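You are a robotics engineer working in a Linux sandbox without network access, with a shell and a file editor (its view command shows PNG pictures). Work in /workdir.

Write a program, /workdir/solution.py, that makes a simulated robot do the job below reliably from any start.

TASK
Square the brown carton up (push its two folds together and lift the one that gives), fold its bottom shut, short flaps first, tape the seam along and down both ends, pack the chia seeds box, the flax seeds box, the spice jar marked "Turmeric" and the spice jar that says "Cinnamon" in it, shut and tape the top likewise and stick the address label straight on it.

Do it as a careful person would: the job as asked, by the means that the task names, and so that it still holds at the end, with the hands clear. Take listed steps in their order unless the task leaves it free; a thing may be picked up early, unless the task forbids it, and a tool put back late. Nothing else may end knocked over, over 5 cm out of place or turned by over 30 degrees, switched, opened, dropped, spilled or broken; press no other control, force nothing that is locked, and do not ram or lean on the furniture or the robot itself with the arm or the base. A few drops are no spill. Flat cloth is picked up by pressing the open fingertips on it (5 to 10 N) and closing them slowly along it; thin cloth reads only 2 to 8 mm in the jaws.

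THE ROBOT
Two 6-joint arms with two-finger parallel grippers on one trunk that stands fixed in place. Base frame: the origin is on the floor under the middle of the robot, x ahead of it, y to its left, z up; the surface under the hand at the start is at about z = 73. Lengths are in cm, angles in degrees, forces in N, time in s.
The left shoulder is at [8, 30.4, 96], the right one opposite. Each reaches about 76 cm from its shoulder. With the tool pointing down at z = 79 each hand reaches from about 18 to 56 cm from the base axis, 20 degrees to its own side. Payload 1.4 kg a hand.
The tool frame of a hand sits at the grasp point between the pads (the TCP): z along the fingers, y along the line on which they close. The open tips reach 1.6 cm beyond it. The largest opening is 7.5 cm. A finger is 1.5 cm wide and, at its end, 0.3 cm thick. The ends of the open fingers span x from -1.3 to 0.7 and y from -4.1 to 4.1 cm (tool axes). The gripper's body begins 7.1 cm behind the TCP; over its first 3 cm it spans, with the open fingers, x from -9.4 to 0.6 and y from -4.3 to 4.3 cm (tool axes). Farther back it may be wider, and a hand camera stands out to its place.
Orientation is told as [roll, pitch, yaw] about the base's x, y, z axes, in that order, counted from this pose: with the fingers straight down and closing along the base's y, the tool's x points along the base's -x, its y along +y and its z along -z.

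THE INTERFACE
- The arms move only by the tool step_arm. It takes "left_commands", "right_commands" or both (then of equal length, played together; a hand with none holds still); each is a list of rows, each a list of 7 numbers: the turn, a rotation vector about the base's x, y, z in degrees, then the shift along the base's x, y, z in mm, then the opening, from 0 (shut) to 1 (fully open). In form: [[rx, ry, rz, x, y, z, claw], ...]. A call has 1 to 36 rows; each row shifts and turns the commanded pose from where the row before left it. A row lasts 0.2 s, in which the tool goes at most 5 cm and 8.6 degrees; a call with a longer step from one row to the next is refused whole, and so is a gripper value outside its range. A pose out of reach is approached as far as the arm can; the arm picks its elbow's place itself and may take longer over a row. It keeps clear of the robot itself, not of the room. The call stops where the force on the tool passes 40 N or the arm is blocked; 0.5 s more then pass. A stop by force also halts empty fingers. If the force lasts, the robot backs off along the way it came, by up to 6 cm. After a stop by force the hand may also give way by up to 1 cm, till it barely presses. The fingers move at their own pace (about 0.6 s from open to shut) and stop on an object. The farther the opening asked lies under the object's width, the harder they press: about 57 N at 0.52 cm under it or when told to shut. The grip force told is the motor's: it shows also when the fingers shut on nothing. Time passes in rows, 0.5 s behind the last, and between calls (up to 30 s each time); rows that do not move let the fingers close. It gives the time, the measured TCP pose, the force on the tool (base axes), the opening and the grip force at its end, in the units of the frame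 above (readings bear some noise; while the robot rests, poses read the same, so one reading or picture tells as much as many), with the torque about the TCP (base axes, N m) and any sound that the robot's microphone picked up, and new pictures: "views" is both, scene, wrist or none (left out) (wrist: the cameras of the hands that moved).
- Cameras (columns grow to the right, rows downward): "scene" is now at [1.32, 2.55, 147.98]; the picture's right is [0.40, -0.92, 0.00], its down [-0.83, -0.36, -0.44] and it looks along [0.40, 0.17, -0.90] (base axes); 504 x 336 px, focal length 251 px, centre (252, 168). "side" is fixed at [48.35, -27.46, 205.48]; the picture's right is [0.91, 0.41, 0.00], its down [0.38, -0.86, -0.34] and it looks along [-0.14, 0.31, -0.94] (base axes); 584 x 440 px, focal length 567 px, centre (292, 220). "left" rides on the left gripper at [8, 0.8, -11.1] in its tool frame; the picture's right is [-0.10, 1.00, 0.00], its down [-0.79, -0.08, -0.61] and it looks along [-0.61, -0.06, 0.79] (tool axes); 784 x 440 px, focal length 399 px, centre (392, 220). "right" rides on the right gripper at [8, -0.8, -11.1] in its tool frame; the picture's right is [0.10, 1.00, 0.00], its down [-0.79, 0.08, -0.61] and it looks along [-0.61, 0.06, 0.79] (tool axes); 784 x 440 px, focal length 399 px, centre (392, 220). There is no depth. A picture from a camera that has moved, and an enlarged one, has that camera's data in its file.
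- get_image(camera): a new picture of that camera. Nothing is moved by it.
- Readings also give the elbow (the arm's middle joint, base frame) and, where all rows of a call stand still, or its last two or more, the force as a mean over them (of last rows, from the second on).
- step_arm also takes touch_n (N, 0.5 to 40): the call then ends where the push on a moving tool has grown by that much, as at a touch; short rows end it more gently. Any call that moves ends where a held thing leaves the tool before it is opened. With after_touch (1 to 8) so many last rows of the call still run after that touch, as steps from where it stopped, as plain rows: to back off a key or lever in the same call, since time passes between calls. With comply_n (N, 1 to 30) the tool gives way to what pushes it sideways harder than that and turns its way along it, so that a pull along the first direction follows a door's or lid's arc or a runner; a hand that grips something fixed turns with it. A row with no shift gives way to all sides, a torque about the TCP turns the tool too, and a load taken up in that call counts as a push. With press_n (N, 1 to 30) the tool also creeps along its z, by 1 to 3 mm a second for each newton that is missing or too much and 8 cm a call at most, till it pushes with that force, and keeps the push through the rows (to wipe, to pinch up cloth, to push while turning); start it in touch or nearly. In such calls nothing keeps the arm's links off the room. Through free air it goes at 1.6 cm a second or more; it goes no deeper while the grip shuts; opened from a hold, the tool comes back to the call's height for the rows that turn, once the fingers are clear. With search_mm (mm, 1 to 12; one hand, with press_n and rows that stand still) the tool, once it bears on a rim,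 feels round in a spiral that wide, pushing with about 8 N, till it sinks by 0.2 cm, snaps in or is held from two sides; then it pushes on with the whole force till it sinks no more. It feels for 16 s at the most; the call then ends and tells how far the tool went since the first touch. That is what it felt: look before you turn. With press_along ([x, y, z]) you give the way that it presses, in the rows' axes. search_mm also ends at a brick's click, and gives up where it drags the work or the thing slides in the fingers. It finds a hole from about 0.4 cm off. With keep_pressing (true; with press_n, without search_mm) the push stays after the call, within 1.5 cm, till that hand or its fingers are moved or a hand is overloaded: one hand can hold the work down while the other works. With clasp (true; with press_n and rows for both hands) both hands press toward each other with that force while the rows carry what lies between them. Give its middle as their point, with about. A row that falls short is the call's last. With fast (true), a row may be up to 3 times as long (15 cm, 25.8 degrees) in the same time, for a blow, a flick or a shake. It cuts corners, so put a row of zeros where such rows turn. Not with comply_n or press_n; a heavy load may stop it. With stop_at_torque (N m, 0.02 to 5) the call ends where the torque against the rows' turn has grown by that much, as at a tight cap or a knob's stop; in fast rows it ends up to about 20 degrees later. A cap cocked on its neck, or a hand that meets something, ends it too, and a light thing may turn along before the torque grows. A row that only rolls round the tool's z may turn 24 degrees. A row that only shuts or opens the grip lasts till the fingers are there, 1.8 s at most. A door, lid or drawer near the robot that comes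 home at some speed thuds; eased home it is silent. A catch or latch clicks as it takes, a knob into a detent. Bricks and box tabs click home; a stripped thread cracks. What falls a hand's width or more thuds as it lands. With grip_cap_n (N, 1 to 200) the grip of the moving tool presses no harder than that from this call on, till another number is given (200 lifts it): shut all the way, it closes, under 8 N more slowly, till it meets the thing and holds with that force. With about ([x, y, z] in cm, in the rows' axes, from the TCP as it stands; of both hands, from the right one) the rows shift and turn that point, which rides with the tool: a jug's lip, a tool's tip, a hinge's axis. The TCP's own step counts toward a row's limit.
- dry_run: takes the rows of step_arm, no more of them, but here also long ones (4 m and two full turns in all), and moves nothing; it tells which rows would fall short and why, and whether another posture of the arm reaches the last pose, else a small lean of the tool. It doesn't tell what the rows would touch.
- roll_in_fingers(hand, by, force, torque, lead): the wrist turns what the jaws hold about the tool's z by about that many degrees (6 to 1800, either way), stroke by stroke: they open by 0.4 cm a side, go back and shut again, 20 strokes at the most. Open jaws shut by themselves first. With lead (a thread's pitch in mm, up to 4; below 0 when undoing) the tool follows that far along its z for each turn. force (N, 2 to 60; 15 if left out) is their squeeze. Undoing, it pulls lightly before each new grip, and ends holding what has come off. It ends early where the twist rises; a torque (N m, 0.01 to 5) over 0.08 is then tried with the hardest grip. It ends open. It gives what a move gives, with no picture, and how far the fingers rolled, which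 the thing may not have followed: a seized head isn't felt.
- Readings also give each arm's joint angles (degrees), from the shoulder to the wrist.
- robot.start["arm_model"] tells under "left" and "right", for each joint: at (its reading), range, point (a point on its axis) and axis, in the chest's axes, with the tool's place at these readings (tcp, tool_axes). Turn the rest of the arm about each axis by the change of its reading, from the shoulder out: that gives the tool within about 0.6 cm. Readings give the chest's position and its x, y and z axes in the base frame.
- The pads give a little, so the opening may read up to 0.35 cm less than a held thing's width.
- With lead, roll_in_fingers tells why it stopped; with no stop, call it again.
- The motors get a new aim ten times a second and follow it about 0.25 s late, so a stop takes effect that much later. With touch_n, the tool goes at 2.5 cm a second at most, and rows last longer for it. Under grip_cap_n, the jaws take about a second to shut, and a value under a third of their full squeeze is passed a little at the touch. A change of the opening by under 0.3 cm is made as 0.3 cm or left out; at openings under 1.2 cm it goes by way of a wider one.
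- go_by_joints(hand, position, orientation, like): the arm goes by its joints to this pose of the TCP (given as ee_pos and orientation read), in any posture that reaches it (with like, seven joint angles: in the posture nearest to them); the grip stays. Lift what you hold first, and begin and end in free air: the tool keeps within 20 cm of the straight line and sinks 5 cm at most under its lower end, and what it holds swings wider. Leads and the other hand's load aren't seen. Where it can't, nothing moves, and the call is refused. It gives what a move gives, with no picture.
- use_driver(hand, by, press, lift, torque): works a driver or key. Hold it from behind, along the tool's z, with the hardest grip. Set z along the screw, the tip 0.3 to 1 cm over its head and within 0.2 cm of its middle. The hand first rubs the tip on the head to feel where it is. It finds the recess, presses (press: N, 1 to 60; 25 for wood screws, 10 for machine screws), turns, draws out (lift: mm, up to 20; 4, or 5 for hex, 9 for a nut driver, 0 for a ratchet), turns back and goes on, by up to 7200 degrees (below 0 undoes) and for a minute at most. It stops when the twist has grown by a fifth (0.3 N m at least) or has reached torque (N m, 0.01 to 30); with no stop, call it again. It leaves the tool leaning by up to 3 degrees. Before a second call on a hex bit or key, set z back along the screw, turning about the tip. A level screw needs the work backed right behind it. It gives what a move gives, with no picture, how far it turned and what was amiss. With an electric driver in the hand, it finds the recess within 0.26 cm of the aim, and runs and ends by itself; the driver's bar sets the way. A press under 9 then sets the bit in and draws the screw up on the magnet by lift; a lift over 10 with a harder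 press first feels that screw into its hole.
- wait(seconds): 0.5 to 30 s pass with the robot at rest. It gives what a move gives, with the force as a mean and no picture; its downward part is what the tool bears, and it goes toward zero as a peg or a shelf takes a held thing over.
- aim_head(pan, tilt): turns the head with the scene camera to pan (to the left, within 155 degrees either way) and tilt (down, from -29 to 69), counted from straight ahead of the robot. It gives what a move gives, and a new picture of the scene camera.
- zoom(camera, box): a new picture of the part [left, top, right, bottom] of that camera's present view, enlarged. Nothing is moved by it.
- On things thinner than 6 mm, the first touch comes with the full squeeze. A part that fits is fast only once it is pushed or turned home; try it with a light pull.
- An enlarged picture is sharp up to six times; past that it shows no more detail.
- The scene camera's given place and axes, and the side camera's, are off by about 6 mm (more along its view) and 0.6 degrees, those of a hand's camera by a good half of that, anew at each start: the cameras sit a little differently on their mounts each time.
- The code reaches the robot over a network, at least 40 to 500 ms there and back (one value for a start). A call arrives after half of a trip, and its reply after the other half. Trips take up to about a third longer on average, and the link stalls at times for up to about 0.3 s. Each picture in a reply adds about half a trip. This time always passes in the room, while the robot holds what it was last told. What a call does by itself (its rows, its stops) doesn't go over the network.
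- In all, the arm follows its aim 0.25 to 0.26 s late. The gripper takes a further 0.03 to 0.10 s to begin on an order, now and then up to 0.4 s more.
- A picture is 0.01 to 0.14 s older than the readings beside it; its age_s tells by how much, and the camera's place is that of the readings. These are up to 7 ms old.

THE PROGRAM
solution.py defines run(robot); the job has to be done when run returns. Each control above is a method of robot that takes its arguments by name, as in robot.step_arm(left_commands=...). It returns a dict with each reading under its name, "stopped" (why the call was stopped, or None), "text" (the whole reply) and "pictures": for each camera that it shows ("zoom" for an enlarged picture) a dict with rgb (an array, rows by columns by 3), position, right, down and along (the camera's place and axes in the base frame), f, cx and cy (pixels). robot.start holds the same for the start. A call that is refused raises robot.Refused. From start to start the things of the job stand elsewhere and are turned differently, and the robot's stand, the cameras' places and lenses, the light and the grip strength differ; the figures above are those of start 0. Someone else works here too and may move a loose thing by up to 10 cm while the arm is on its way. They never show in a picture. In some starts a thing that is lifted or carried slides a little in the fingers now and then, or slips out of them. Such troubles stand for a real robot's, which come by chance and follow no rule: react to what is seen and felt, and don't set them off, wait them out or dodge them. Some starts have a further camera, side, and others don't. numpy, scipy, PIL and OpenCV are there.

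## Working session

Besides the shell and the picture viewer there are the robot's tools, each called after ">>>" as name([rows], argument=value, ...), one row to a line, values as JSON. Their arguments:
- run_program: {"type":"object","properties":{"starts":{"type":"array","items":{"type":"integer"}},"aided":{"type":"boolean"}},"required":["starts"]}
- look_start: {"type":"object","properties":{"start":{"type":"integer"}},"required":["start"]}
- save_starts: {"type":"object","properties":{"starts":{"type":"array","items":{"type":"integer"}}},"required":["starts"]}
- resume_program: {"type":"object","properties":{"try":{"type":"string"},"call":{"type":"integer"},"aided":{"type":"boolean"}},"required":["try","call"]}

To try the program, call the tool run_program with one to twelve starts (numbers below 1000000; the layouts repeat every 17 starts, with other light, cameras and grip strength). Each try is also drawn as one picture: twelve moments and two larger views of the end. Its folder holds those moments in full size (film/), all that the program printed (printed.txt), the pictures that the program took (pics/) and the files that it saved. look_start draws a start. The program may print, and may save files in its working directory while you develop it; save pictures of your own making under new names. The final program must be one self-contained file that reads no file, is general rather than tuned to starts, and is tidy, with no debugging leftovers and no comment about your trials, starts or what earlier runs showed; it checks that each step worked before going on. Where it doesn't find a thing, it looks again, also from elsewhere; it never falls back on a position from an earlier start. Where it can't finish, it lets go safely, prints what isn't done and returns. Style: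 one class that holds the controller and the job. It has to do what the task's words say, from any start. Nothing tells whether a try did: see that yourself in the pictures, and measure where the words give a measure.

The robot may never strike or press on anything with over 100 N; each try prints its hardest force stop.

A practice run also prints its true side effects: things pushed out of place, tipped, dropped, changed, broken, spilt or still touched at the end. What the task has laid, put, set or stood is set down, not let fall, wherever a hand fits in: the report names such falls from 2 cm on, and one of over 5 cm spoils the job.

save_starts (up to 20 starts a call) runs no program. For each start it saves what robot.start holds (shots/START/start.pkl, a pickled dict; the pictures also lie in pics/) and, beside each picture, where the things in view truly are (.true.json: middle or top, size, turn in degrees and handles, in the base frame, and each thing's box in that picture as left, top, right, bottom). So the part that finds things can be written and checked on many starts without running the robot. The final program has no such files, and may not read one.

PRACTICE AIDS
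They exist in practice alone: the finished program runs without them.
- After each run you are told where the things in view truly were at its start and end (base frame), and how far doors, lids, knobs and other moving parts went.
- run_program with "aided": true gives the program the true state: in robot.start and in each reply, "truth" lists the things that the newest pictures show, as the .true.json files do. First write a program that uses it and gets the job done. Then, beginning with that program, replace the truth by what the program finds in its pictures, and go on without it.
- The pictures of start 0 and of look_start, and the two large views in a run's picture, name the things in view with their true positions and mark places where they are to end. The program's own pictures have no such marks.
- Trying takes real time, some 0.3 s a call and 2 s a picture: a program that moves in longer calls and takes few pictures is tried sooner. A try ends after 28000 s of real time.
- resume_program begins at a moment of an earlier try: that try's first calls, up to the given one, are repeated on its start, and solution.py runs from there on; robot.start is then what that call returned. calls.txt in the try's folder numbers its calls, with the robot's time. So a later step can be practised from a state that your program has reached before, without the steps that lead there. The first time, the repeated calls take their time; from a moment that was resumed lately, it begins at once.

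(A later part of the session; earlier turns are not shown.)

```bash
cd /workdir && cat src/k_pack.py && cat src/m_job.py
```

```text
    # ------------------------------------------------------------ packing

    def check_thing(self, name, hand):
        """Looks at a thing with the head and with a hand close to it. Returns the shift from where it was thought to be."""
        known, size = self.things[name], self.sizes[name]
        others = self.obstacles([name, 'table', 'trays', 'robot', 'room'])
        pictures = [dict(picture, solids=others)
                    for picture in (self.hand_picture(hand), self.look(corners(self.solids[name][0])))]
        fits = {posture: fit_model(pictures, self.model_of(name, known, posture), known, (.6, .6, 4), (.4, .2, .1, .05))
                for posture in self.dropped.get(name, [size])}
        values, quality = fits[size]
        seen = sum(edge_points(picture, self.model_of(name, known), known, .05)[2] for picture in pictures)
        self.note('check', values - known, quality, seen, *[q for _, q in fits.values()] * (len(fits) > 1))
        best = max(fits, key=lambda posture: fits[posture][1])
        if fits[best][1] > max(quality + .03, .25):
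            self.dropped[name] = [best]
            raise Trouble(f'the {name} rests on another side')
        if seen > 12 and quality < (.12 if fallen(size) else .2) * seen / (seen + 10):
            raise Trouble(f'the {name} is no longer where it was')
        return np.r_[(values - known)[:2], 0] * (seen > 12)

    def goods_takes(self, hand, name, grip, place):
        """Rows of poses that come down on one of the goods at a place, one for each way round. Also their ratings and turns."""
        turns = np.arange(0, 360, 15 if self.sizes[name] == JAR_SIZES[0] else 180)
        takes = shift(np.outer([7, 4.4, 0], Z)) @ (place @ turn(Z, turns) @ grip)[:, None]
        return takes, self.rate(hand, takes, self.obstacles([name]), opening=jaws_for(self.sizes[name]), other=()), turns

    def goods_plan(self, hand, name, grip, lowered, obstacles, cost):
        """How a hand takes one of the goods with a grip and lowers it through one of some rows of poses."""
        size = self.sizes[name]
        takes, taking, turns = self.goods_takes(hand, name, grip, self.place_of(name))
        self.load[hand] = goods_load(size, grip)
        lowering = self.rate(hand, lowered @ grip, obstacles, opening=max(4.6, size[1] + .5), other=())
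        self.load[hand] = None
        lowering = np.minimum(lowering, self.rate(hand, lowered[:, -1:] @ grip, self.solids['table'] + self.solids['trays'], other=()))
        upside_down = turns / 400 * (size == JAR_SIZES[1])
        first = np.argmax(taking - abs(self.solve(hand, takes[:, -1])[0][:, 5]) / 500 - upside_down)
        last = np.argmax(lowering - cost)
        return {'rating': min(taking[first], lowering[last]), 'hand': hand, 'grip': grip, 'take': takes[first],
                'lowering': lowering[last], 'lowered': lowered[last], 'cost': cost[last] + upside_down[first]}

    def packing_plans(self, name):
        """Ways to stand one of the goods in its place in the carton. Over the flaps it may be tilted for more reach.

        On a second try the last jar swings in from the end wall, which clears its place should the other have fallen.
        """
        jar, swings = name in JARS, [0, 10, 13] if self.whim and name == JARS[-1] else [0]
        heading, inset, tilt, swing = grid([-90, -80, -102, -115] if jar else [-90], [0, .25], [0, 15, 28, 40], swings)
        along, across = PLACES[name]
        places = carton_top(self.carton) @ standing(along - np.sign(along) * inset, across, heading, -HEIGHT)
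        lifts, shares = np.array([HEIGHT + FLAP + 1.2, 13, 9, 5, 2.5, 0]), np.array([1, .85, .65, .45, .28, .12])
        swung = turn(self.carton['frame'][:3, 1], np.outer(swing, [0, .5, 1, 1, 1, 0]), 14 * Z) @ pose(places[:, None, :3, :3])
        obstacles = self.obstacles(['table', name] + [('lower', wall) for wall in range(4)])
        plans = []
        for hand, side in SIDE.items():
            axis = np.cross(unit((places[0, :3, 3] - (6, 30 * side, 0)) * (1, 1, 0)), Z)
            lowered = shift(np.outer(lifts, Z) + places[:, None, :3, 3]) @ turn(axis, np.outer(tilt, shares), 6.5 * Z) @ swung
            plans += [self.goods_plan(hand, name, goods_grip(self.sizes[name], lean, offset), lowered, obstacles,
                                      tilt / 500 + inset / 2 - swing / 12 + abs(lean - 15) / 200 + offset**2 / 10)
                      for lean, offset in zip(*grid(np.arange(0, 41, 5), [0] if jar else [1.1, 1.5, 2]))]
        return plans

    def free_spots(self, name, hand):
        """Free spots near one of the goods that are handy for a hand: x, y, the heading from its shoulder, and a cost."""
        x, y = grid(np.arange(self.table_edge + 4, 60, 1.), np.arange(-25, 45, 1.))
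        points = np.column_stack([x, y, 0 * x + TABLE + 5])
        tray, half = self.solids['trays'][0]
        off_rim = abs(box_distance(points, (tray, half + 99 * Z)))
        room = np.min([box_distance(points, solid) for solid in self.obstacles(['table', 'trays', 'robot', name])], 0)
        offsets = points - (6, 30 * SIDE[hand], 0)
        radius, heading = np.hypot(*offsets.T[:2]), np.degrees(np.arctan2(offsets[:, 1], offsets[:, 0]))
        in_carton = np.linalg.norm(points - self.carton['frame'][:3, 3], axis=1) < 15
        cost = np.max([4 * radius - 182, radius - 38, 30 - radius], 0) + np.hypot(*(points - self.things[name]).T[:2]) / 3
        cost += 9 * (np.maximum(6 - room, 0) + np.maximum(4 - off_rim, 0) + 9 * in_carton)
        return np.column_stack([x, y, heading, cost / 50])[np.argsort(cost)[:36:3]]

    def standing_plans(self, name, spots, twists, grips):
        """Ways to stand one of the goods on one of some spots, turned by one of some twists, with one of some grips."""
        index, twist = grid(range(len(spots)), twists)
        x, y, heading, cost = spots[index].T
        frames = standing(x, y, heading + twist, self.floor_at(x, y)) @ np.linalg.inv(own_foot(self.sizes[name]))
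        lowered, obstacles = shift(np.outer([8, 2.5, 0], Z)) @ frames[:, None], self.obstacles(['table', 'trays', name])
        return [self.goods_plan(hand, name, goods_grip(self.sizes[name], lean, 0, side), lowered, obstacles,
                                cost + abs(lean - 15) / 200) for hand in SIDE for lean, side in grips]

    def stand_goods_up(self, name):
        """Stands one of the goods that has fallen over up again, and looks for it anew."""
        spots = np.vstack([self.free_spots(name, hand) for hand in SIDE])
        plans = self.standing_plans(name, spots, np.arange(0, 360, 30), list(zip(*grid([25, 35, 45, 55], [1, -1]))))
        plan = self.best_plan(f'stand the {name} up', plans)
        self.note('stand up', name, plan['hand'], plan['rating'], plan['take'][-1, :3, 2], plan['lowered'][-1, :3, 3])
        self.carry_goods(name, plan['hand'], plan['grip'], plan['take'], plan['lowered'])
        self.park()
        self.dropped[name] = THINGS[name][2]
        self.find_things([name], self.overview())
        if fallen(self.sizes[name]):
            raise Trouble(f'the {name} does not stand')

    def relay_plans(self, name, plans):
        """Ways to move one of the goods to a spot from which one of the plans for packing it can be carried out."""
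        plans = sorted(plans, key=lambda plan: -plan['lowering'])[:6]
        spots = self.free_spots(name, plans[0]['hand'])
        spots = spots if name in JARS else np.vstack([spots + (0, 0, twist, 0) for twist in (0, 15, -15)])
        for spot in spots:
            place = standing(*spot[:3], self.floor_at(*spot[:2]))
            spot[3] -= max(min(self.goods_takes(plan['hand'], name, plan['grip'], place)[1].max(), plan['lowering'], .45)
                           for plan in plans)
        twists = np.arange(0, 360, 15 if name in JARS else 180)
        return self.standing_plans(name, spots, twists, [(lean, 1) for lean in range(-45, 46, 15)])

    def pack(self, name):
        """Takes one of the goods and stands it in the carton, by way of a handier spot if need be."""
        if fallen(self.sizes[name]):
            self.stand_goods_up(name)
        for attempt in range(2):
            plans = self.packing_plans(name)
            direct = attempt or max(plan['rating'] for plan in plans) > .15
            plan = self.best_plan('pack the ' + name, plans if direct else self.relay_plans(name, plans))
            self.note(name, direct, plan['hand'], plan['rating'], plan['grip'][:3, 2], plan['lowered'][-1, :3, 3])
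            self.carry_goods(name, plan['hand'], plan['grip'], plan['take'], plan['lowered'])
            if direct:
                self.packed[name], self.solids[name] = np.linalg.inv(self.carton['frame']) @ plan['lowered'][-1], []
                self.check_packed(name, plan['hand'])
                self.settle_packet(name, plan)
                return

    def check_packed(self, name, hand):
        """Takes the hand away and measures the carton and, if the head can see it, the thing just put in."""
        self.park(hand)
        self.check_carton(skew=0, flaps=3)
        if name not in JARS:
            place = self.carton['frame'] @ self.packed[name]
            picture = dict(self.look(corners(slab(place, self.sizes[name]))), solids=carton_solids(self.carton))
            guesses = [(*apply(place, offset * X)[:2], yaw_of(place)) for offset in np.arange(-.8, 3, .8)]
            values, quality = fit_best([picture], lambda v: packet_model(v, place[2, 3], self.sizes[name]), guesses,
                                       (.5, .5, 4), blurs=(.35, .18, .08))
            self.note('packed', apply(np.linalg.inv(self.carton['frame']), np.r_[values[:2], 0])[:2], values[2] - yaw_of(place), quality)
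            if quality > .2:
                self.packed[name] = np.linalg.inv(self.carton['frame']) @ standing(*values, place[2, 3])

    def settle_packet(self, name, plan):
        """Slides a packet towards the far wall if it has come down so near that the jar in front of it would not fit."""
        hand, planned = plan['hand'], plan['lowered']
        for _ in range(2):
            short = PLACES[name][1] - self.packed[name][1, 3]
            if short < .4:
                return
            ahead = short * self.carton['frame'][:3, 1]
            moved_by = (self.carton['frame'] @ self.packed[name] - planned[-1])[:3, 3] * (1, 1, 0)
            way = shift(moved_by + .7 * ahead) @ planned @ plan['grip']
            self.travel(hand, way[0], 5.4, hold=1)
            correction = self.steer(hand, way, step=1.2)
            self.grip(hand, 0, hold=7, grip_cap_n=10)
            pushed = shift(ahead + .1 * Z) @ way[-1] @ correction
            self.move(hand, pushing(pushed, ahead / short), step=.4, hold=3)
            self.let_go(hand, pushed, way)
            self.packed[name] = shift(short * Y) @ self.packed[name]
            self.check_packed(name, hand)

    def carry_goods(self, name, hand, grip, take, lowered):
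        size, way = self.sizes[name], lowered @ grip
        self.park(OTHER[hand])
        self.travel(hand, take[1], jaws_for(size), hold=2)
        take = shift(self.check_thing(name, hand)) @ take
        self.steer(hand, [take[1], shift(1.3 * Z) @ take[2], take[2]])
        self.grip(hand, 0, hold=7, grip_cap_n=20 if name in JARS or fallen(size) else 16)
        self.note('width', self.width(hand), self.fingertip(hand) - apply(take[2], TIP * Z))
        if abs(self.width(hand) - size[1] + .1) > .5:
            raise Trouble('did not get hold of the ' + name)
        self.load[hand], self.solids[name] = dict(goods_load(size, grip), name=name, taken=take[2]), []
        self.move(hand, take[0], step=1.2, hold=0)
        self.travel(hand, way[0], hold=1)
        correction = self.steer(hand, [*way[:-1], shift(.9 * Z) @ way[-1]], step=1.2)
        self.move(hand, shift(-.2 * Z) @ way[-1] @ correction, step=.5, hold=2)
        self.note('down', self.fingertip(hand) - apply(way[-1], TIP * Z))
        self.load[hand], self.solids[name] = None, [slab(lowered[-1], size)]
        foot = lowered[-1] @ own_foot(size)
        self.things[name] = np.r_[foot[:2, 3], yaw_of(foot)]
        self.let_go(hand, way[-1] @ correction, way)

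    def let_go(self, hand, frame, way):
        """Opens a hand a little at a pose, lifts it straight off the thing and takes it back along the way it came."""
        self.move(hand, frame, opening=self.width(hand) + 1, hold=3)
        self.move(hand, shift(2.5 * Z) @ frame, step=.6)
        self.move(hand, *way[-3::-1][:3], hold=0)

    # ------------------------------------------------------------ the job

    def set_upright(self, place):
        """Stands the lying carton up at a place."""
        for _ in range(3):
            if not lying(self.carton):
                self.place_carton(*self.free_place(*place), slack=3.5)
                return
            if abs(self.carton['skew'] - 90) > 12:
                self.square_up()
            self.align_carton()
            before = self.carton
            self.stand_up(*self.free_place(*place))
            self.check_carton(before, flaps=5)
        raise Trouble('the carton does not stand')

    def lay_over(self):
        """Tips the carton, whose upper end is taped shut, on to its side."""
        for _ in range(3):
            if self.carton['lower'].min() > 80:
                return
            self.face_carton(-70)
            self.place_carton(*self.free_place(*TAPING_PLACE[:2], np.clip(yaw_of(self.carton['frame']), -95, -47)))
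            before = self.carton
            self.tumble_carton(49.5, self.free_place(46, -16, -90)[1])
            self.check_carton(before, *falls(self.carton), skew=0)
        raise Trouble('the carton does not tip over')

    def back_off(self, hand):
        """Lets go of a flap and draws the hand a little away from all that it is near."""
        frame = self.aim[hand][0]
        if not self.load[hand] and self.opening[hand] == 0 and self.width(hand) > .1:
            self.grip(hand, min(self.width(hand) + 1.5, FULL_OPENING))
        directions = unit([Z, Z - frame[:3, 2], .2 * Z - frame[:3, 2], Z - X, Z + Y, Z - Y])
        ways = shift(directions[:, None] * np.array([1, 2.5, 4, 6])[:, None]) @ frame
        angles, margin = self.solve(hand, ways)
        room = np.minimum(self.clearance(hand, angles, self.obstacles()), 2).mean(1)
        if room.max() < 2 and margin.min(1).max() > 0:
            self.move(hand, *ways[np.argmax(room - 9 * (margin.min(1) < 0))], step=1.2)

    def put_down(self, hand):
        """Sets what a hand holds back where it was taken; the label stays in the fingers."""
        name = self.load[hand]['name']
        if name == 'tape gun':
            self.lay_gun(self.gun_rest)
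        elif name != 'label':
            down = self.load[hand]['taken']
            self.travel(hand, shift(6 * Z) @ down)
            self.move(hand, down, step=.8, hold=2)
            self.load[hand] = None
            self.grip(hand, jaws_for(self.sizes[name]))
            self.note_thing(name, self.things[name])
            self.move(hand, shift(7 * Z) @ down)

    def free_hands(self):
        """Stops all pushing, sets down what the hands hold and parks them."""
        self.follow({hand: [self.hand_pose(hand)] for hand in SIDE}, step=3)
        for hand in SIDE:
            name = self.load[hand] and self.load[hand]['name']
            if name and name != 'label' and self.width(hand) < 1:
                self.load[hand] = None
                if name in PLACES:
                    self.dropped[name] = THINGS[name][2]
                    self.things[name][:2] = self.fingertip(hand)[:2]
        for hand in sorted(SIDE, key=lambda hand: bool(self.load[hand])):
            self.back_off(hand)
        for hand in sorted(SIDE, key=lambda hand: bool(self.load[hand])):
            if self.load[hand]:
                self.put_down(hand)
            self.park(hand)

    def recover(self):
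        """Frees the hands and looks where everything is now."""
        self.free_hands()
        if self.solids['unknown']:
            return
        picture = self.overview()
        self.take_tone_of_wood(picture)
        gone = [*self.packed] + ['label'] * bool(self.label_plan)
        self.find_things([name for name in THINGS if name not in gone], picture)
        self.search(self.find_gun, picture, self.solids['trays'][1][0][:3, 3])
        may_tip = self.carton['skew'] > 75 if lying(self.carton) else self.carton['upper'].min() > 80 and not self.packed
        self.find_carton(self.carton, *falls(self.carton) * bool(may_tip))

    def steps(self):
        def closing(end):
            return [(f'fold the short {end} flaps', self.shut_short_flaps), (f'fold the long {end} flaps', self.shut_long_flaps),
                    (f'tape the {end}', self.tape_shut)]

        return [('look the table over', self.survey), ('square the carton up', self.square_up),
                ('stand the carton bottom up', lambda: self.set_upright(FOLDING_PLACE)), *closing('bottom'),
                ('tip the carton over', self.lay_over), ('stand the carton upright', lambda: self.set_upright(PACKING_PLACE)),
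                *((f'pack the {name}', lambda name=name: self.pack(name)) for name in PLACES), *closing('top'),
                ('stick the label on', self.stick_label), ('put the tape gun back', self.return_gun),
                ('take the hands away', self.park)]

    def insist(self, step):
        """Tries a step a few times. Returns None once it has worked, else what went wrong."""
        for attempt in range(5):
            self.whim = .12 * attempt
            try:
                if attempt:
                    self.recover()
                step()
                return None
            except (Trouble, self.robot.Refused, ArithmeticError, LookupError, ValueError, cv2.error) as error:
                trouble = str(error)
                self.note('TROUBLE', trouble)
        return trouble

    def do_job(self):
        steps = self.steps()
        for index, (_, step) in enumerate(steps):
            trouble = self.insist(step)
            if trouble:
                self.insist(self.free_hands)
                print(f'Gave up: {trouble}. Not done:', ', '.join(name for name, _ in steps[index:]))
                return
        print('The carton is packed, taped and labelled.')
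```

```bash
cd /workdir && cat > /tmp/e.py <<'EOF'
from tools.ed import sub
sub('src/c_control.py', '''    def clearance(self, hand, angles, obstacles, opening=None, tips=0, other=None):
        """The room around an arm in each posture; so many balls from each fingertip up do not count.

        other holds the other arm's balls, as it stands if left out; () leaves that arm out.
        """
        centres, radii = self.balls(hand, angles, opening)
        centres, radii = centres[..., 2 * tips:, :], radii[2 * tips:]
        room = np.full(centres.shape[:-2], 9.)
        flat = centres.reshape(-1, 3)
        low, high = flat.min(0) - 9, flat.max(0) + 9
        for solid in obstacles:
            extent = corners(solid).reshape(-1, 3)
            if (extent.max(0) > low).all() and (extent.min(0) < high).all():
                room = np.minimum(room, (box_distance(centres[..., :-2, :], solid) - radii[:-2]).min(-1))
''', '''    def gaps(self, hand, angles, obstacles, opening=None, tips=0, other=None):
        """The gaps in each posture from an arm to itself, to the other arm and to each obstacle.

        tips is the number of balls from each fingertip up that do not count.
        other holds the other arm's balls, as it stands if left out; () leaves that arm out.
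        """
        centres, radii = self.balls(hand, angles, opening)
        centres, radii = centres[..., 2 * tips:, :], radii[2 * tips:]
        gaps = np.full((*centres.shape[:-2], 2 + len(obstacles)), 9.)
        flat = centres.reshape(-1, 3)
        low, high = flat.min(0) - 9, flat.max(0) + 9
        for index, solid in enumerate(obstacles, 2):
            extent = corners(solid).reshape(-1, 3)
            if (extent.max(0) > low).all() and (extent.min(0) < high).all():
                gaps[..., index] = (box_distance(centres[..., :-2, :], solid) - radii[:-2]).min(-1)
''')
sub('src/c_control.py', '''        for mine, my_radii, theirs, their_radii in pairs:
''', '''        for index, (mine, my_radii, theirs, their_radii) in enumerate(pairs):
''')
sub('src/c_control.py', '''            gaps = np.sqrt(np.maximum(square, 0)) - my_radii[:, None] - their_radii
            room = np.minimum(room, gaps.min((-1, -2)) - .5)
        return room
''', '''            gaps[..., index] = (np.sqrt(np.maximum(square, 0)) - my_radii[:, None] - their_radii).min((-1, -2)) - .5
        return gaps

    def clearance(self, hand, angles, obstacles, opening=None, **options):
        """The room around an arm in each posture."""
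        return self.gaps(hand, angles, obstacles, opening, **options).min(-1, initial=9)
''')
sub('src/c_control.py', '''        """Joint angles at the corners of a free way (two trees of postures grown towards each other)."""
        weights = np.array([.7, .7, .6, .4, .35, .25])
        ends = np.array([start, goal])
        end_room = self.clearance(hand, ends, obstacles) - .25
''', '''        """Joint angles at the corners of a free way (two trees of postures grown towards each other).

        Near its ends the way may come as close to a thing as the end is; while none is found, by and by to all things.
        """
        weights = np.array([.7, .7, .6, .4, .35, .25])
        ends = np.array([start, goal])
        end_gaps = np.minimum(self.gaps(hand, ends, obstacles), 2.5) - .25
''')
sub('src/c_control.py', '''            from_ends = np.linalg.norm((way[:, None] - ends) * weights, axis=-1)
            needed = np.minimum((end_room + .12 * np.maximum(from_ends - 2, 0)).min(1), 2.5)
''', '''            from_ends = np.linalg.norm((way[:, None] - ends) * weights, axis=-1, keepdims=True)
            needed = np.minimum((end_gaps + .12 * np.maximum(from_ends - 2, 0)).min(1), 2.5)
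''')
sub('src/c_control.py', '''(self.clearance(hand, way, obstacles) >= needed).all()''', '''(self.gaps(hand, way, obstacles) >= needed).all()''')
sub('src/c_control.py', '''                break
            grown, met = trees''', '''                break
            end_gaps += .01 * (end_gaps.min(1, keepdims=True) - end_gaps)
            grown, met = trees''')
EOF
PYTHONPATH=. python3 /tmp/e.py && grep -n "clearance(" src/*.py dev/wrap.py | cut -c1-170; cat tools/mock3.py | head -80; cat dev/allm.py
```

```text
src/c_control.py:122:    def clearance(self, hand, angles, obstacles, opening=None, **options):
src/c_control.py:134:                room = self.clearance(hand, angles[part], obstacles, **options).min(1)
src/d_capture.py:42:        rating = np.minimum(self.clearance(hand, angles[usable], self.obstacles(), FULL_OPENING) - 3, .3)
src/d_capture.py:60:        angles = angles[self.clearance(hand, angles, self.obstacles()) > 3.5]
src/m_job.py:38:        room = np.minimum(self.clearance(hand, angles, self.obstacles()), 2).mean(1)
dev/wrap.py:77:            a, m = s.solve(hand, C[k]); room = s.clearance(hand, a, obstacles, **options); i = room.argmin(); t = 2 * options.get('tips', 0)
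"""runs a dev function against a robot that only follows its commands; vision is replaced by the stored overview"""
import sys; sys.path.insert(0,'/workdir')
from S import *
class M:
    def __init__(s,start):
        s.st=pickle.load(open(f'/workdir/shots/{start}/start.pkl','rb')); s.t=0
        s.P={h:(np.array(s.st[h+'_ee_pos']),Rotation.from_euler('xyz',s.st[h+'_orientation'],degrees=True).as_matrix()@DOWN) for h in SIDE}; s.w={'left':7.49,'right':7.49}; s.start=s.rep()
    def rep(s):
        p=s.st['pictures']; r={'stopped':None,'text':'','truth':[],'clock':s.t,'pictures':dict(p,zoom=p['scene'])}
        for h,(p,R) in s.P.items(): r.update({h+'_ee_pos':p,h+'_orientation':Rotation.from_matrix(R@DOWN).as_euler('xyz',degrees=True),h+'_contact_force':[0,0,0],h+'_ft_torque':[0,0,0],h+'_gripper_width':s.w[h]})
        return r
    def step_arm(s,**k):
        for h in s.P:
            rows=k.get(h+'_commands',[]); assert len(rows)<=36
            for r in rows:
                assert np.linalg.norm(r[:3])<8.6 and np.linalg.norm(r[3:6])<50
                p,R=s.P[h]; s.P[h]=(p+np.array(r[3:6])/10,Rotation.from_rotvec(r[:3],degrees=True).as_matrix()@R); s.w[h]=7.49*r[6]
        s.t+=.8+.2*max(len(k.get(h+'_commands',[])) for h in SIDE); return s.rep()
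    def __getattr__(s,n): return lambda **k:s.rep()
class Mock(Dev):
    def __init__(s,start):
        super().__init__(M(start)); s.s=start
        f=f'/tmp/mock{start}.pkl'
        if not os.path.exists(f):
            o=latest(start,'overview'); s.head=o; s.park(); s.take_tone_of_wood(o); s.find_furniture(o); super().find_flat_carton(o); super().find_gun(o)
            for n in THINGS: super().find_thing(n,o)
            del s.solids['unknown']; d={k:v for k,v in s.__dict__.items() if k in('solids','things','carton','wood','table_edge')}; d['head']=dict(o,rgb=o['rgb'][:9,:9],fields={}); pickle.dump(d,open(f,'wb'))
        else: s.park()
        s.__dict__.update(pickle.load(open(f,'rb')))
    def survey(s): pass
    def mark(s,tag): pass
    def mine(s,*a): pass
    def tell(s,*a,**k): pass
    def note(s,*a):
        if s.verbose: super().note(*a)
    def overview(s): return {}
    def take_flap(s,hand,way,gap): s.travel(hand,way[0],gap); s.move(hand,way[1]); s.grip(hand,.3)
    def snap(s,*a): pass
    def look(s,*a,**k): return {}
    def find_flat_carton(s,p): pass
    def find_gun(s,p): pass
    def find_thing(s,*a): pass
    def check_carton(s,*a,**k): s.park()
    def feel_for_strip(s,e,o): s.move('left',e); return e
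if os.path.exists('/workdir/dev/mockmore.py'): exec(open('/workdir/dev/mockmore.py').read())
if __name__=='__main__':
    src=open(sys.argv[1]).read().replace('Dev(robot)','robot').replace('b.verbose = True','b.verbose = VERB'); VERB=len(sys.argv)==3; exec(src)
    for st in map(int,sys.argv[2:]):
        b=Mock(st); t=time.time()
        try: run(b); print(st,'mock ok t=%.0f cpu=%.0f'%(b.robot.t,time.time()-t))
        except Trouble as e: print(st,'TROUBLE',e,[f.name for f in traceback.extract_tb(sys.exc_info()[2])[2:]])
def run(robot):
    b = Dev(robot); b.do_job()
```

```bash
cd /workdir && grep -n "def tones" -A12 src/b_vision.py; grep -n "def sample" -A10 src/b_vision.py; grep -n "def visible\|def hidden\|def edge_points\|def unhidden\|def in_sight" -A22 src/b_vision.py | head -90
```

```text
3:def tones(rgb):
4-    """Lightness, blueness and greenness; the last two hardly change with the strength of the light."""
5-    mix = np.array([[1 / 3, -1, -.5], [1 / 3, 0, 1], [1 / 3, 1, -.5]], np.float32)
6-    return np.log(rgb.astype(np.float32) + 8) @ mix
7-
8-
9-def edge_field(picture, blur):
10-    """How clearly an edge runs through each pixel, as a vector that points at twice the angle of its normal.
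11-
12-    Edges that other things explain count half.
13-    """
14-    fields = picture.setdefault('fields', {})
15-    blur = max(.8, 2 ** (round(2 * math.log2(blur)) / 2))
44:def hidden(eye, points, solids, balls=None):
45-    """Which points lie behind boxes or balls."""
46-    result = np.zeros(len(points), bool)
47-    for frame, half in solids:
48-        start, way = (eye - frame[:3, 3]) @ frame[:3, :3], (points - eye) @ frame[:3, :3] + 1e-9
49-        ends = (np.array([-1, 1])[:, None, None] * np.maximum(half - .04, .001) - start) / way
50-        enter, leave = ends.min(0).max(-1), ends.max(0).min(-1)
51-        result |= (enter < leave) & (enter < .999) & (leave > 0)
52-    if balls is not None:
53-        offsets = balls[0] - eye
54-        along = (unit(points - eye) @ offsets.T).clip(0, np.linalg.norm(points - eye, axis=1)[:, None])
55-        reached = eye + unit(points - eye)[:, None] * along[..., None]
56-        result |= (np.linalg.norm(reached - balls[0], axis=-1) < balls[1]).any(1)
57-    return result
58-
59-
60:def edge_points(picture, model, values, blur):
61-    """Points along the visible edges of a model, as a function of its values, and how well points fit those edges."""
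62-    edges, solids = model(values)
63-    counts = np.ceil(np.linalg.norm(edges[:, 1] - edges[:, 0], axis=1) / max(.5, 1.5 * blur)).astype(int)
64-    which = np.repeat(np.arange(len(edges)), counts)
65-    share = np.concatenate([(np.arange(count) + .5) / count for count in counts])[:, None]
66-    points, direction = edges[which, 0] * (1 - share) + edges[which, 1] * share, unit(edges[which, 1] - edges[which, 0])
67-    depth = (points - picture['position']) @ picture['along']
68-    pixels = project(picture, points)
69-    tangent = (project(picture, points + .1 * direction) - pixels) * 10 * depth[:, None] / picture['f']
70-    seen = ((depth > 3) & (pixels > 2).all(1) & (pixels < np.array(picture['rgb'].shape[1::-1]) - 3).all(1)
71-            & ~hidden(picture['position'], points, solids + picture.get('solids', []), picture.get('balls')))
72-    weights = np.linalg.norm(tangent[seen], axis=1).clip(0, 1)
73-    tangent = unit(tangent[seen])
74-    normal = np.stack([tangent[:, 1]**2 - tangent[:, 0]**2, -2 * tangent[:, 0] * tangent[:, 1]], -1)
75-    field, step = edge_field(picture, blur * picture['f'] / max(3, np.median(depth)))
76-
77-    def points_at(other_values):
78-        lines = model(other_values)[0][which[seen]]
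79-        return lines[:, 0] * (1 - share[seen]) + lines[:, 1] * share[seen]
80-
81-    def score(moved_pixels):
82-        if not seen.any():
```

```bash
cd /workdir && ./build dev/allm.py && (python3 tools/mock3.py dev/allm.py 0 1 2 3 4 5 6 > /tmp/m1.txt 2>&1 & python3 tools/mock3.py dev/allm.py 7 8 9 10 11 12 13 > /tmp/m2.txt 2>&1; wait; cat /tmp/m1.txt /tmp/m2.txt | cut -c1-140)
cat > /tmp/v3.py <<'EOF'
from S import *
import glob
for f in sorted(glob.glob('/workdir/runs/137_start*/wall?.pkl')):
    s=f.split('start')[1].split('/')[0]+'-'+f[-5]
    p=fetch(f); top=p['top']
    def bl(across):
        P=apply(top,np.column_stack(grid([LENGTH/2+BOARD],across,np.linspace(-1.2,-3,5))))
        px=project(p,P); seen=(px>2).all(1)&(px<np.array(p['rgb'].shape[1::-1])-3).all(1)&~hidden(p['position'],P,[],p['balls'])
        return tones(sample(p['rgb'],px[None])[0])[:,1],seen
    a,sa=bl([-.8,.8]); b,sb=bl([-5,5])
    d=unit(p['position']-apply(top,(9.3,0,-2)))@top[:3,:3]
    print(s,sa.sum(),sb.sum(),np.round(d,2),np.round([np.median(a),np.median(b[sb]) if sb.any() else 9],2),np.mean(a<np.median(b)-.3))
EOF
./py /tmp/v3.py
```

```text
The carton is packed, taped and labelled.
0 mock ok t=1213 cpu=21
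The carton is packed, taped and labelled.
1 mock ok t=1181 cpu=22
The carton is packed, taped and labelled.
2 mock ok t=1193 cpu=19
The carton is packed, taped and labelled.
3 mock ok t=1487 cpu=28
The carton is packed, taped and labelled.
4 mock ok t=1211 cpu=22
The carton is packed, taped and labelled.
5 mock ok t=1262 cpu=23
The carton is packed, taped and labelled.
6 mock ok t=1215 cpu=19
The carton is packed, taped and labelled.
7 mock ok t=1181 cpu=21
The carton is packed, taped and labelled.
8 mock ok t=1152 cpu=23
The carton is packed, taped and labelled.
9 mock ok t=1187 cpu=22
The carton is packed, taped and labelled.
10 mock ok t=1186 cpu=19
The carton is packed, taped and labelled.
11 mock ok t=1507 cpu=28
The carton is packed, taped and labelled.
12 mock ok t=1211 cpu=19
The carton is packed, taped and labelled.
13 mock ok t=1209 cpu=22
225-0 10 10 [ 0.67 -0.71  0.21] [-0.95 -0.63] 0.6
225-1 10 10 [ 0.27 -0.5   0.82] [-1.28 -0.61] 1.0
226-0 10 10 [ 0.31 -0.48  0.82] [-1.05 -0.43] 1.0
226-1 10 10 [ 0.37 -0.35  0.86] [-1.26 -0.45] 1.0
227-0 10 5 [ 0.3  -0.58  0.76] [-1.24 -0.59] 1.0
227-1 10 10 [ 0.31 -0.07  0.95] [-1.37 -0.58] 1.0
228-0 10 10 [ 0.3  -0.5   0.81] [-1.3  -0.64] 1.0
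228-1 8 5 [ 0.29 -0.48  0.83] [-1.42 -0.62] 0.9
229-0 10 10 [ 0.09 -0.5   0.86] [-1.08 -0.6 ] 1.0
229-1 10 10 [ 0.32 -0.34  0.88] [-1.43 -0.64] 1.0
230-0 10 10 [ 0.62 -0.77  0.14] [-1.02 -0.56] 1.0
230-1 10 10 [ 0.26 -0.44  0.86] [-1.46 -0.67] 1.0
231-0 10 6 [ 0.42 -0.61  0.67] [-1.3 -0.6] 1.0
231-1 10 10 [ 0.43 -0.29  0.86] [-1.45 -0.61] 1.0
232-0 10 5 [ 0.35 -0.6   0.72] [-1.34 -0.68] 1.0
232-1 10 10 [ 0.33 -0.4   0.86] [-1.44 -0.66] 1.0
233-0 10 5 [ 0.33 -0.55  0.77] [-1.21 -0.57] 1.0
233-1 10 10 [ 0.24 -0.26  0.94] [-1.25 -0.54] 1.0
234-0 10 10 [ 0.51 -0.7   0.5 ] [-1.19 -0.58] 1.0
234-1 10 10 [ 0.32 -0.05  0.95] [-1.29 -0.56] 1.0
235-0 10 10 [ 0.38 -0.48  0.79] [-1.13 -0.62] 1.0
235-1 10 8 [ 0.48 -0.68  0.55] [-1.23 -0.65] 1.0
```

```bash
cd /workdir && cat > /tmp/e.py <<'EOF'
import re
p='src/j_tape.py'; t=open(p).read()
a=t.index("    def is_taped(self):"); b=t.index("    def tape_shut(self):")
t=t[:a]+'''    def tape_contrast(self, picture, along, heights):
        """How much more points in the plane of the seam show the colour of tape than the board to their sides does."""
        def blueness(across):
            points = apply(carton_top(self.carton), np.column_stack(grid(along, across, heights)))
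            return tones(sample(picture['rgb'], project(picture, points)[None])[0])[:, 1]

        self.note('tape', np.median(blueness([-5, 5])) - np.percentile(blueness([-.8, .8]), [50, 70]))
        return np.median(blueness([-5, 5])) - blueness([-.8, .8])

    def is_taped(self):
        """Whether the flaps lie shut and tape shows on the seam and on both end walls, as far as these can be seen."""
        if self.carton['upper'][[NEAR, FAR]].min() < 78:
            return False
        top, end = carton_top(self.carton), LENGTH / 2 + BOARD
        self.clear_view(corners(slab(top, (LENGTH + 2, WIDTH, 0))))
        picture = self.look(corners(box(top, (-12, -8, -6), (12, 8, 0))), 4)
        seam, left_tail = (np.linspace(-8, 8, 17), [-.3]), ([-end], np.linspace(-1.2, -3.6, 5))
        if not all(np.mean(self.tape_contrast(picture, *part) > .3) > .7 for part in (seam, left_tail)):
            return False
        right_tail = apply(top, (end, 0, -3))
        picture = self.glance('right', right_tail, unit(top[:3, 0] + .6 * Z))
        edge_on = unit(picture['position'] - right_tail) @ top[:3, 0] < .2
        return edge_on or np.median(self.tape_contrast(picture, [end], np.linspace(-1.2, -3, 5))) > .15

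'''+t[b:]
open(p,'w').write(t)
EOF
python3 /tmp/e.py && cat dev/mockmore.py | head -30; cat from; ls runs/137_start236/*.pkl; ./from 137_start236 119 2 3 && tail -8 solution.py | cut -c1-200
```

```text
def stand(s, x=39.5, y=-16, yaw=-90, upper=(0,0,0,0), lower=(0,0,0,0)):
    s.carton = dict(frame=standing(x, y, yaw, 84.3 if lower[0] < 45 else TABLE + HEIGHT/2 + BOARD), skew=90, upper=np.array(upper, float), lower=np.array(lower, float))
Mock.stand = stand
Mock.step_off = lambda s, h, e, o, d: (s.move(h, *(shift(o[[0, -1, 1]]) @ e)), e)[1]
Mock.check_thing = lambda s, n, h: np.zeros(3)
Mock.measure_gun = lambda s: 1
def _grip(s, hand, opening, hold=3, **o):
    r = CartonPacker.grip(s, hand, opening, hold, **o)
    if opening == 0 and 'grip_cap_n' in o: s.reading[hand + '_gripper_width'] = {10: 3.5, 16: 3.5, 20: 3.85, 200: 2.1}.get(o['grip_cap_n'], .3)
    return r
Mock.grip = _grip
Mock.steer = lambda s, hand, frames, **o: (s.move(hand, *frames), np.eye(4))[1]
M.Refused = type('Refused', (Exception,), {})
Mock.measure_label = lambda s, h: 1
Mock.find_stuck_label = lambda s, e: e
Mock.is_taped = lambda s: s.carton['upper'][[NEAR, FAR]].min() > 78
flute_angle = lambda *a: None
import S; S.flute_angle = flute_angle
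Mock.take_tone_of_wood = lambda s, p: Dev.take_tone_of_wood(s, p) if p else None
def _sq(s): s.solids['unknown'] = []; Dev.square_up(s)
Mock.square_up = _sq
def _ins(s, step):
    step()
Mock.insist = _ins
Mock.confirm = Mock.confirm_carton = lambda s, *a: None
_rt = CartonPacker.roll_tape
Mock.roller_place = lambda s: apply(np.linalg.inv(carton_top(s.carton)) @ s.aim['right'][0] @ s.load['right']['frame'], ROLLER)
Mock.check_packed = lambda s, n, h: (s.park(h), n == 'chia seeds box' and not hasattr(s, 'once') and (setattr(s, 'once', 1), s.packed.__setitem__(n, shift(-.9 * Y) @ s.packed[n])))
_call = Mock.call
def _c(s, name, **a):
#!/bin/bash
# from RUN CALL FIRST LAST
cd /workdir; (echo "FIRST, LAST = $3, $4"; cat dev/from.py) > dev/_from.py; ./build dev/_from.py runs/$1/st_$(printf %04d $2)*
runs/137_start236/end.pkl
runs/137_start236/st_0066_00looktablover.pkl
runs/137_start236/st_0119_01squaup.pkl
def run(robot):
    import sys
    out = sys.stdout; sys.stdout = open('log.txt', 'w', buffering=1)
    b = Dev(robot); b.first, b.last = FIRST, LAST
    try: b.do_job()
    except Exception: traceback.print_exc(file=sys.stdout)
    sys.stdout = out; L = open('log.txt').read().splitlines()
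    print(*[' '.join(l.split())[:170] for l in L if not l.startswith(('   confirm','   overlap','   roll','   check'))][:34], sep='\n')
```

>>> resume_program(try="137_start236", call=119)

```text
start 236: the program ran to its end; ended at 502 s after 54 calls; force stops 0; side effects: none; picture: runs/141_start236/film.png
truly, at the start (base frame, cm): brown carton middle [51.7, -17.8, 73.2], turned -101.0 degrees; chia seeds box middle [50.8, 9.1, 77.2], turned 46.0 degrees; brown carton inside top [47.6, -17.0, 79.8], turned -101.0 degrees; flax seeds box middle [58.8, 16.2, 77.2], turned 37.0 degrees; spice jar middle [56.6, 2.9, 77.0], turned 52.0 degrees; spice jar middle [64.4, 9.9, 77.0], turned 34.0 degrees; address label middle [47.9, 20.1, 81.0], turned 42.0 degrees; brown carton left bottom flap middle [44.6, -13.9, 73.8], turned to 0.0 degrees (shut 90.0, open 0.0); brown carton front bottom flap middle [43.7, -16.3, 73.2], turned to 0.0 degrees (shut 90.0, open 0.0); brown carton back bottom flap middle [41.2, -29.0, 74.0], turned to 0.0 degrees (shut 90.0, open 0.0); brown carton left wall middle [52.2, -15.4, 73.8], turned to 2.0 degrees (shut 90.0, open 0.0); label feeder middle [45.4, 23.0, 77.2], turned 42.0 degrees; lid middle [56.6, 2.9, 79.9], turned 52.0 degrees; brown carton back wall middle [49.2, -30.6, 74.0], turned to 178.0 degrees (shut 90.0, open 0.0); brown carton left top flap middle [59.8, -16.9, 73.8], turned to 0.0 degrees (shut 90.0, open 0.0); brown carton front top flap middle [59.7, -19.4, 73.2], turned to 0.0 degrees (shut 90.0, open 0.0)
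truly, at the end (base frame, cm): brown carton middle [36.3, -15.9, 84.4], turned -83.0 degrees; chia seeds box middle [50.8, 9.1, 77.2], turned 46.0 degrees; brown carton inside top [43.0, -15.1, 88.6], turned -83.0 degrees; flax seeds box middle [58.8, 16.2, 77.2], turned 37.0 degrees; spice jar middle [56.6, 2.9, 77.0], turned 52.0 degrees; spice jar middle [64.4, 9.9, 77.0], turned 34.0 degrees; address label middle [47.9, 20.1, 81.0], turned 42.0 degrees; brown carton right wall middle [44.1, -24.5, 84.4], turned to 87.2 degrees (shut 90.0, open 0.0); brown carton right bottom flap middle [43.9, -21.6, 90.4], turned to 61.3 degrees (shut 90.0, open 0.0); parcel fittings tray middle [53.3, -56.9, 73.4], turned -88.0 degrees; red tape gun middle [53.1, -56.4, 76.4], turned 2.0 degrees; brown carton front bottom flap middle [36.3, -15.9, 92.5], turned to 0.1 degrees (shut 90.0, open 0.0); brown carton right top flap middle [44.0, -24.5, 76.7], turned to -0.0 degrees (shut 90.0, open 0.0)
truly, parts that move: brown carton left bottom flap turns from 90 (shut) to 0 (open) degrees: 0 at the start, 0 to 108.3 on the way, 63.9 at the end; brown carton front bottom flap turns from 90 (shut) to 0 (open) degrees: 0 at the start, 0 to 0.1 on the way, 0.1 at the end; brown carton back bottom flap turns from 90 (shut) to 0 (open) degrees: 0 at the start, -9.7 to 0.8 on the way, 0.8 at the end; brown carton left wall turns from 90 (shut) to 0 (open) degrees: 2 at the start, 2 to 91.5 on the way, 87.2 at the end; brown carton back wall turns from 90 (shut) to 0 (open) degrees: 178 at the start, 88.5 to 178 on the way, 92.8 at the end; brown carton left top flap turns from 90 (shut) to 0 (open) degrees: 0 at the start, 0 to 0 on the way, 0 at the end; brown carton front top flap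 turns from 90 (shut) to 0 (open) degrees: 0 at the start, 0 to 1.3 on the way, 0 at the end; brown carton right bottom flap turns from 90 (shut) to 0 (open) degrees: -0 at the start, -1.7 to 104.2 on the way, 61.3 at the end
m q=1.21 at [ 43.3 -16. 84.3] yaw -86.0 skew 90 up [ 2. -2. -4. -0.] [132]
[132] 02stanbottup t=383 real=27 cpu=3
m q=1.19 at [ 43.1 -15.7 84.3] yaw -85.5 skew 90 up [ 3. 23. -6. 1.] [146]
m q=1.20 at [ 43.4 -15.5 84.3] yaw -85.4 skew 88 up [ 4. 22. -4. 30.] [161]
m q=1.25 at [ 43.5 -15.3 84.3] yaw -84.2 skew 88 up [ 3. 59. -5. 66.] [173]
[173] 03foldshorbottflap t=502 real=116 cpu=11
The carton is packed, taped and labelled.
```

```bash
cd /workdir && cp -r src src_142 && ./build && python3 tools/lint.py; ./build dev/all.py && cat dev/all.py
```

```text
lines 2782 over 120: 86 over 130: 7 over 140: 0
['print(']
def run(robot):
    import sys
    out = sys.stdout; sys.stdout = open('log.txt', 'w', buffering=1)
    b = Dev(robot)
    try: b.do_job(); b.park(); keep('end', b.look(carton_top(b.carton)[None, :3, 3], 5))
    except Exception: traceback.print_exc(file=sys.stdout)
    sys.stdout = out; L = open('log.txt').read().splitlines()
    print(*[l[:90] for l in dict.fromkeys(l for l in L if 'TROUBLE' in l)][:4], L[-1][:90], sep='\n')
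```

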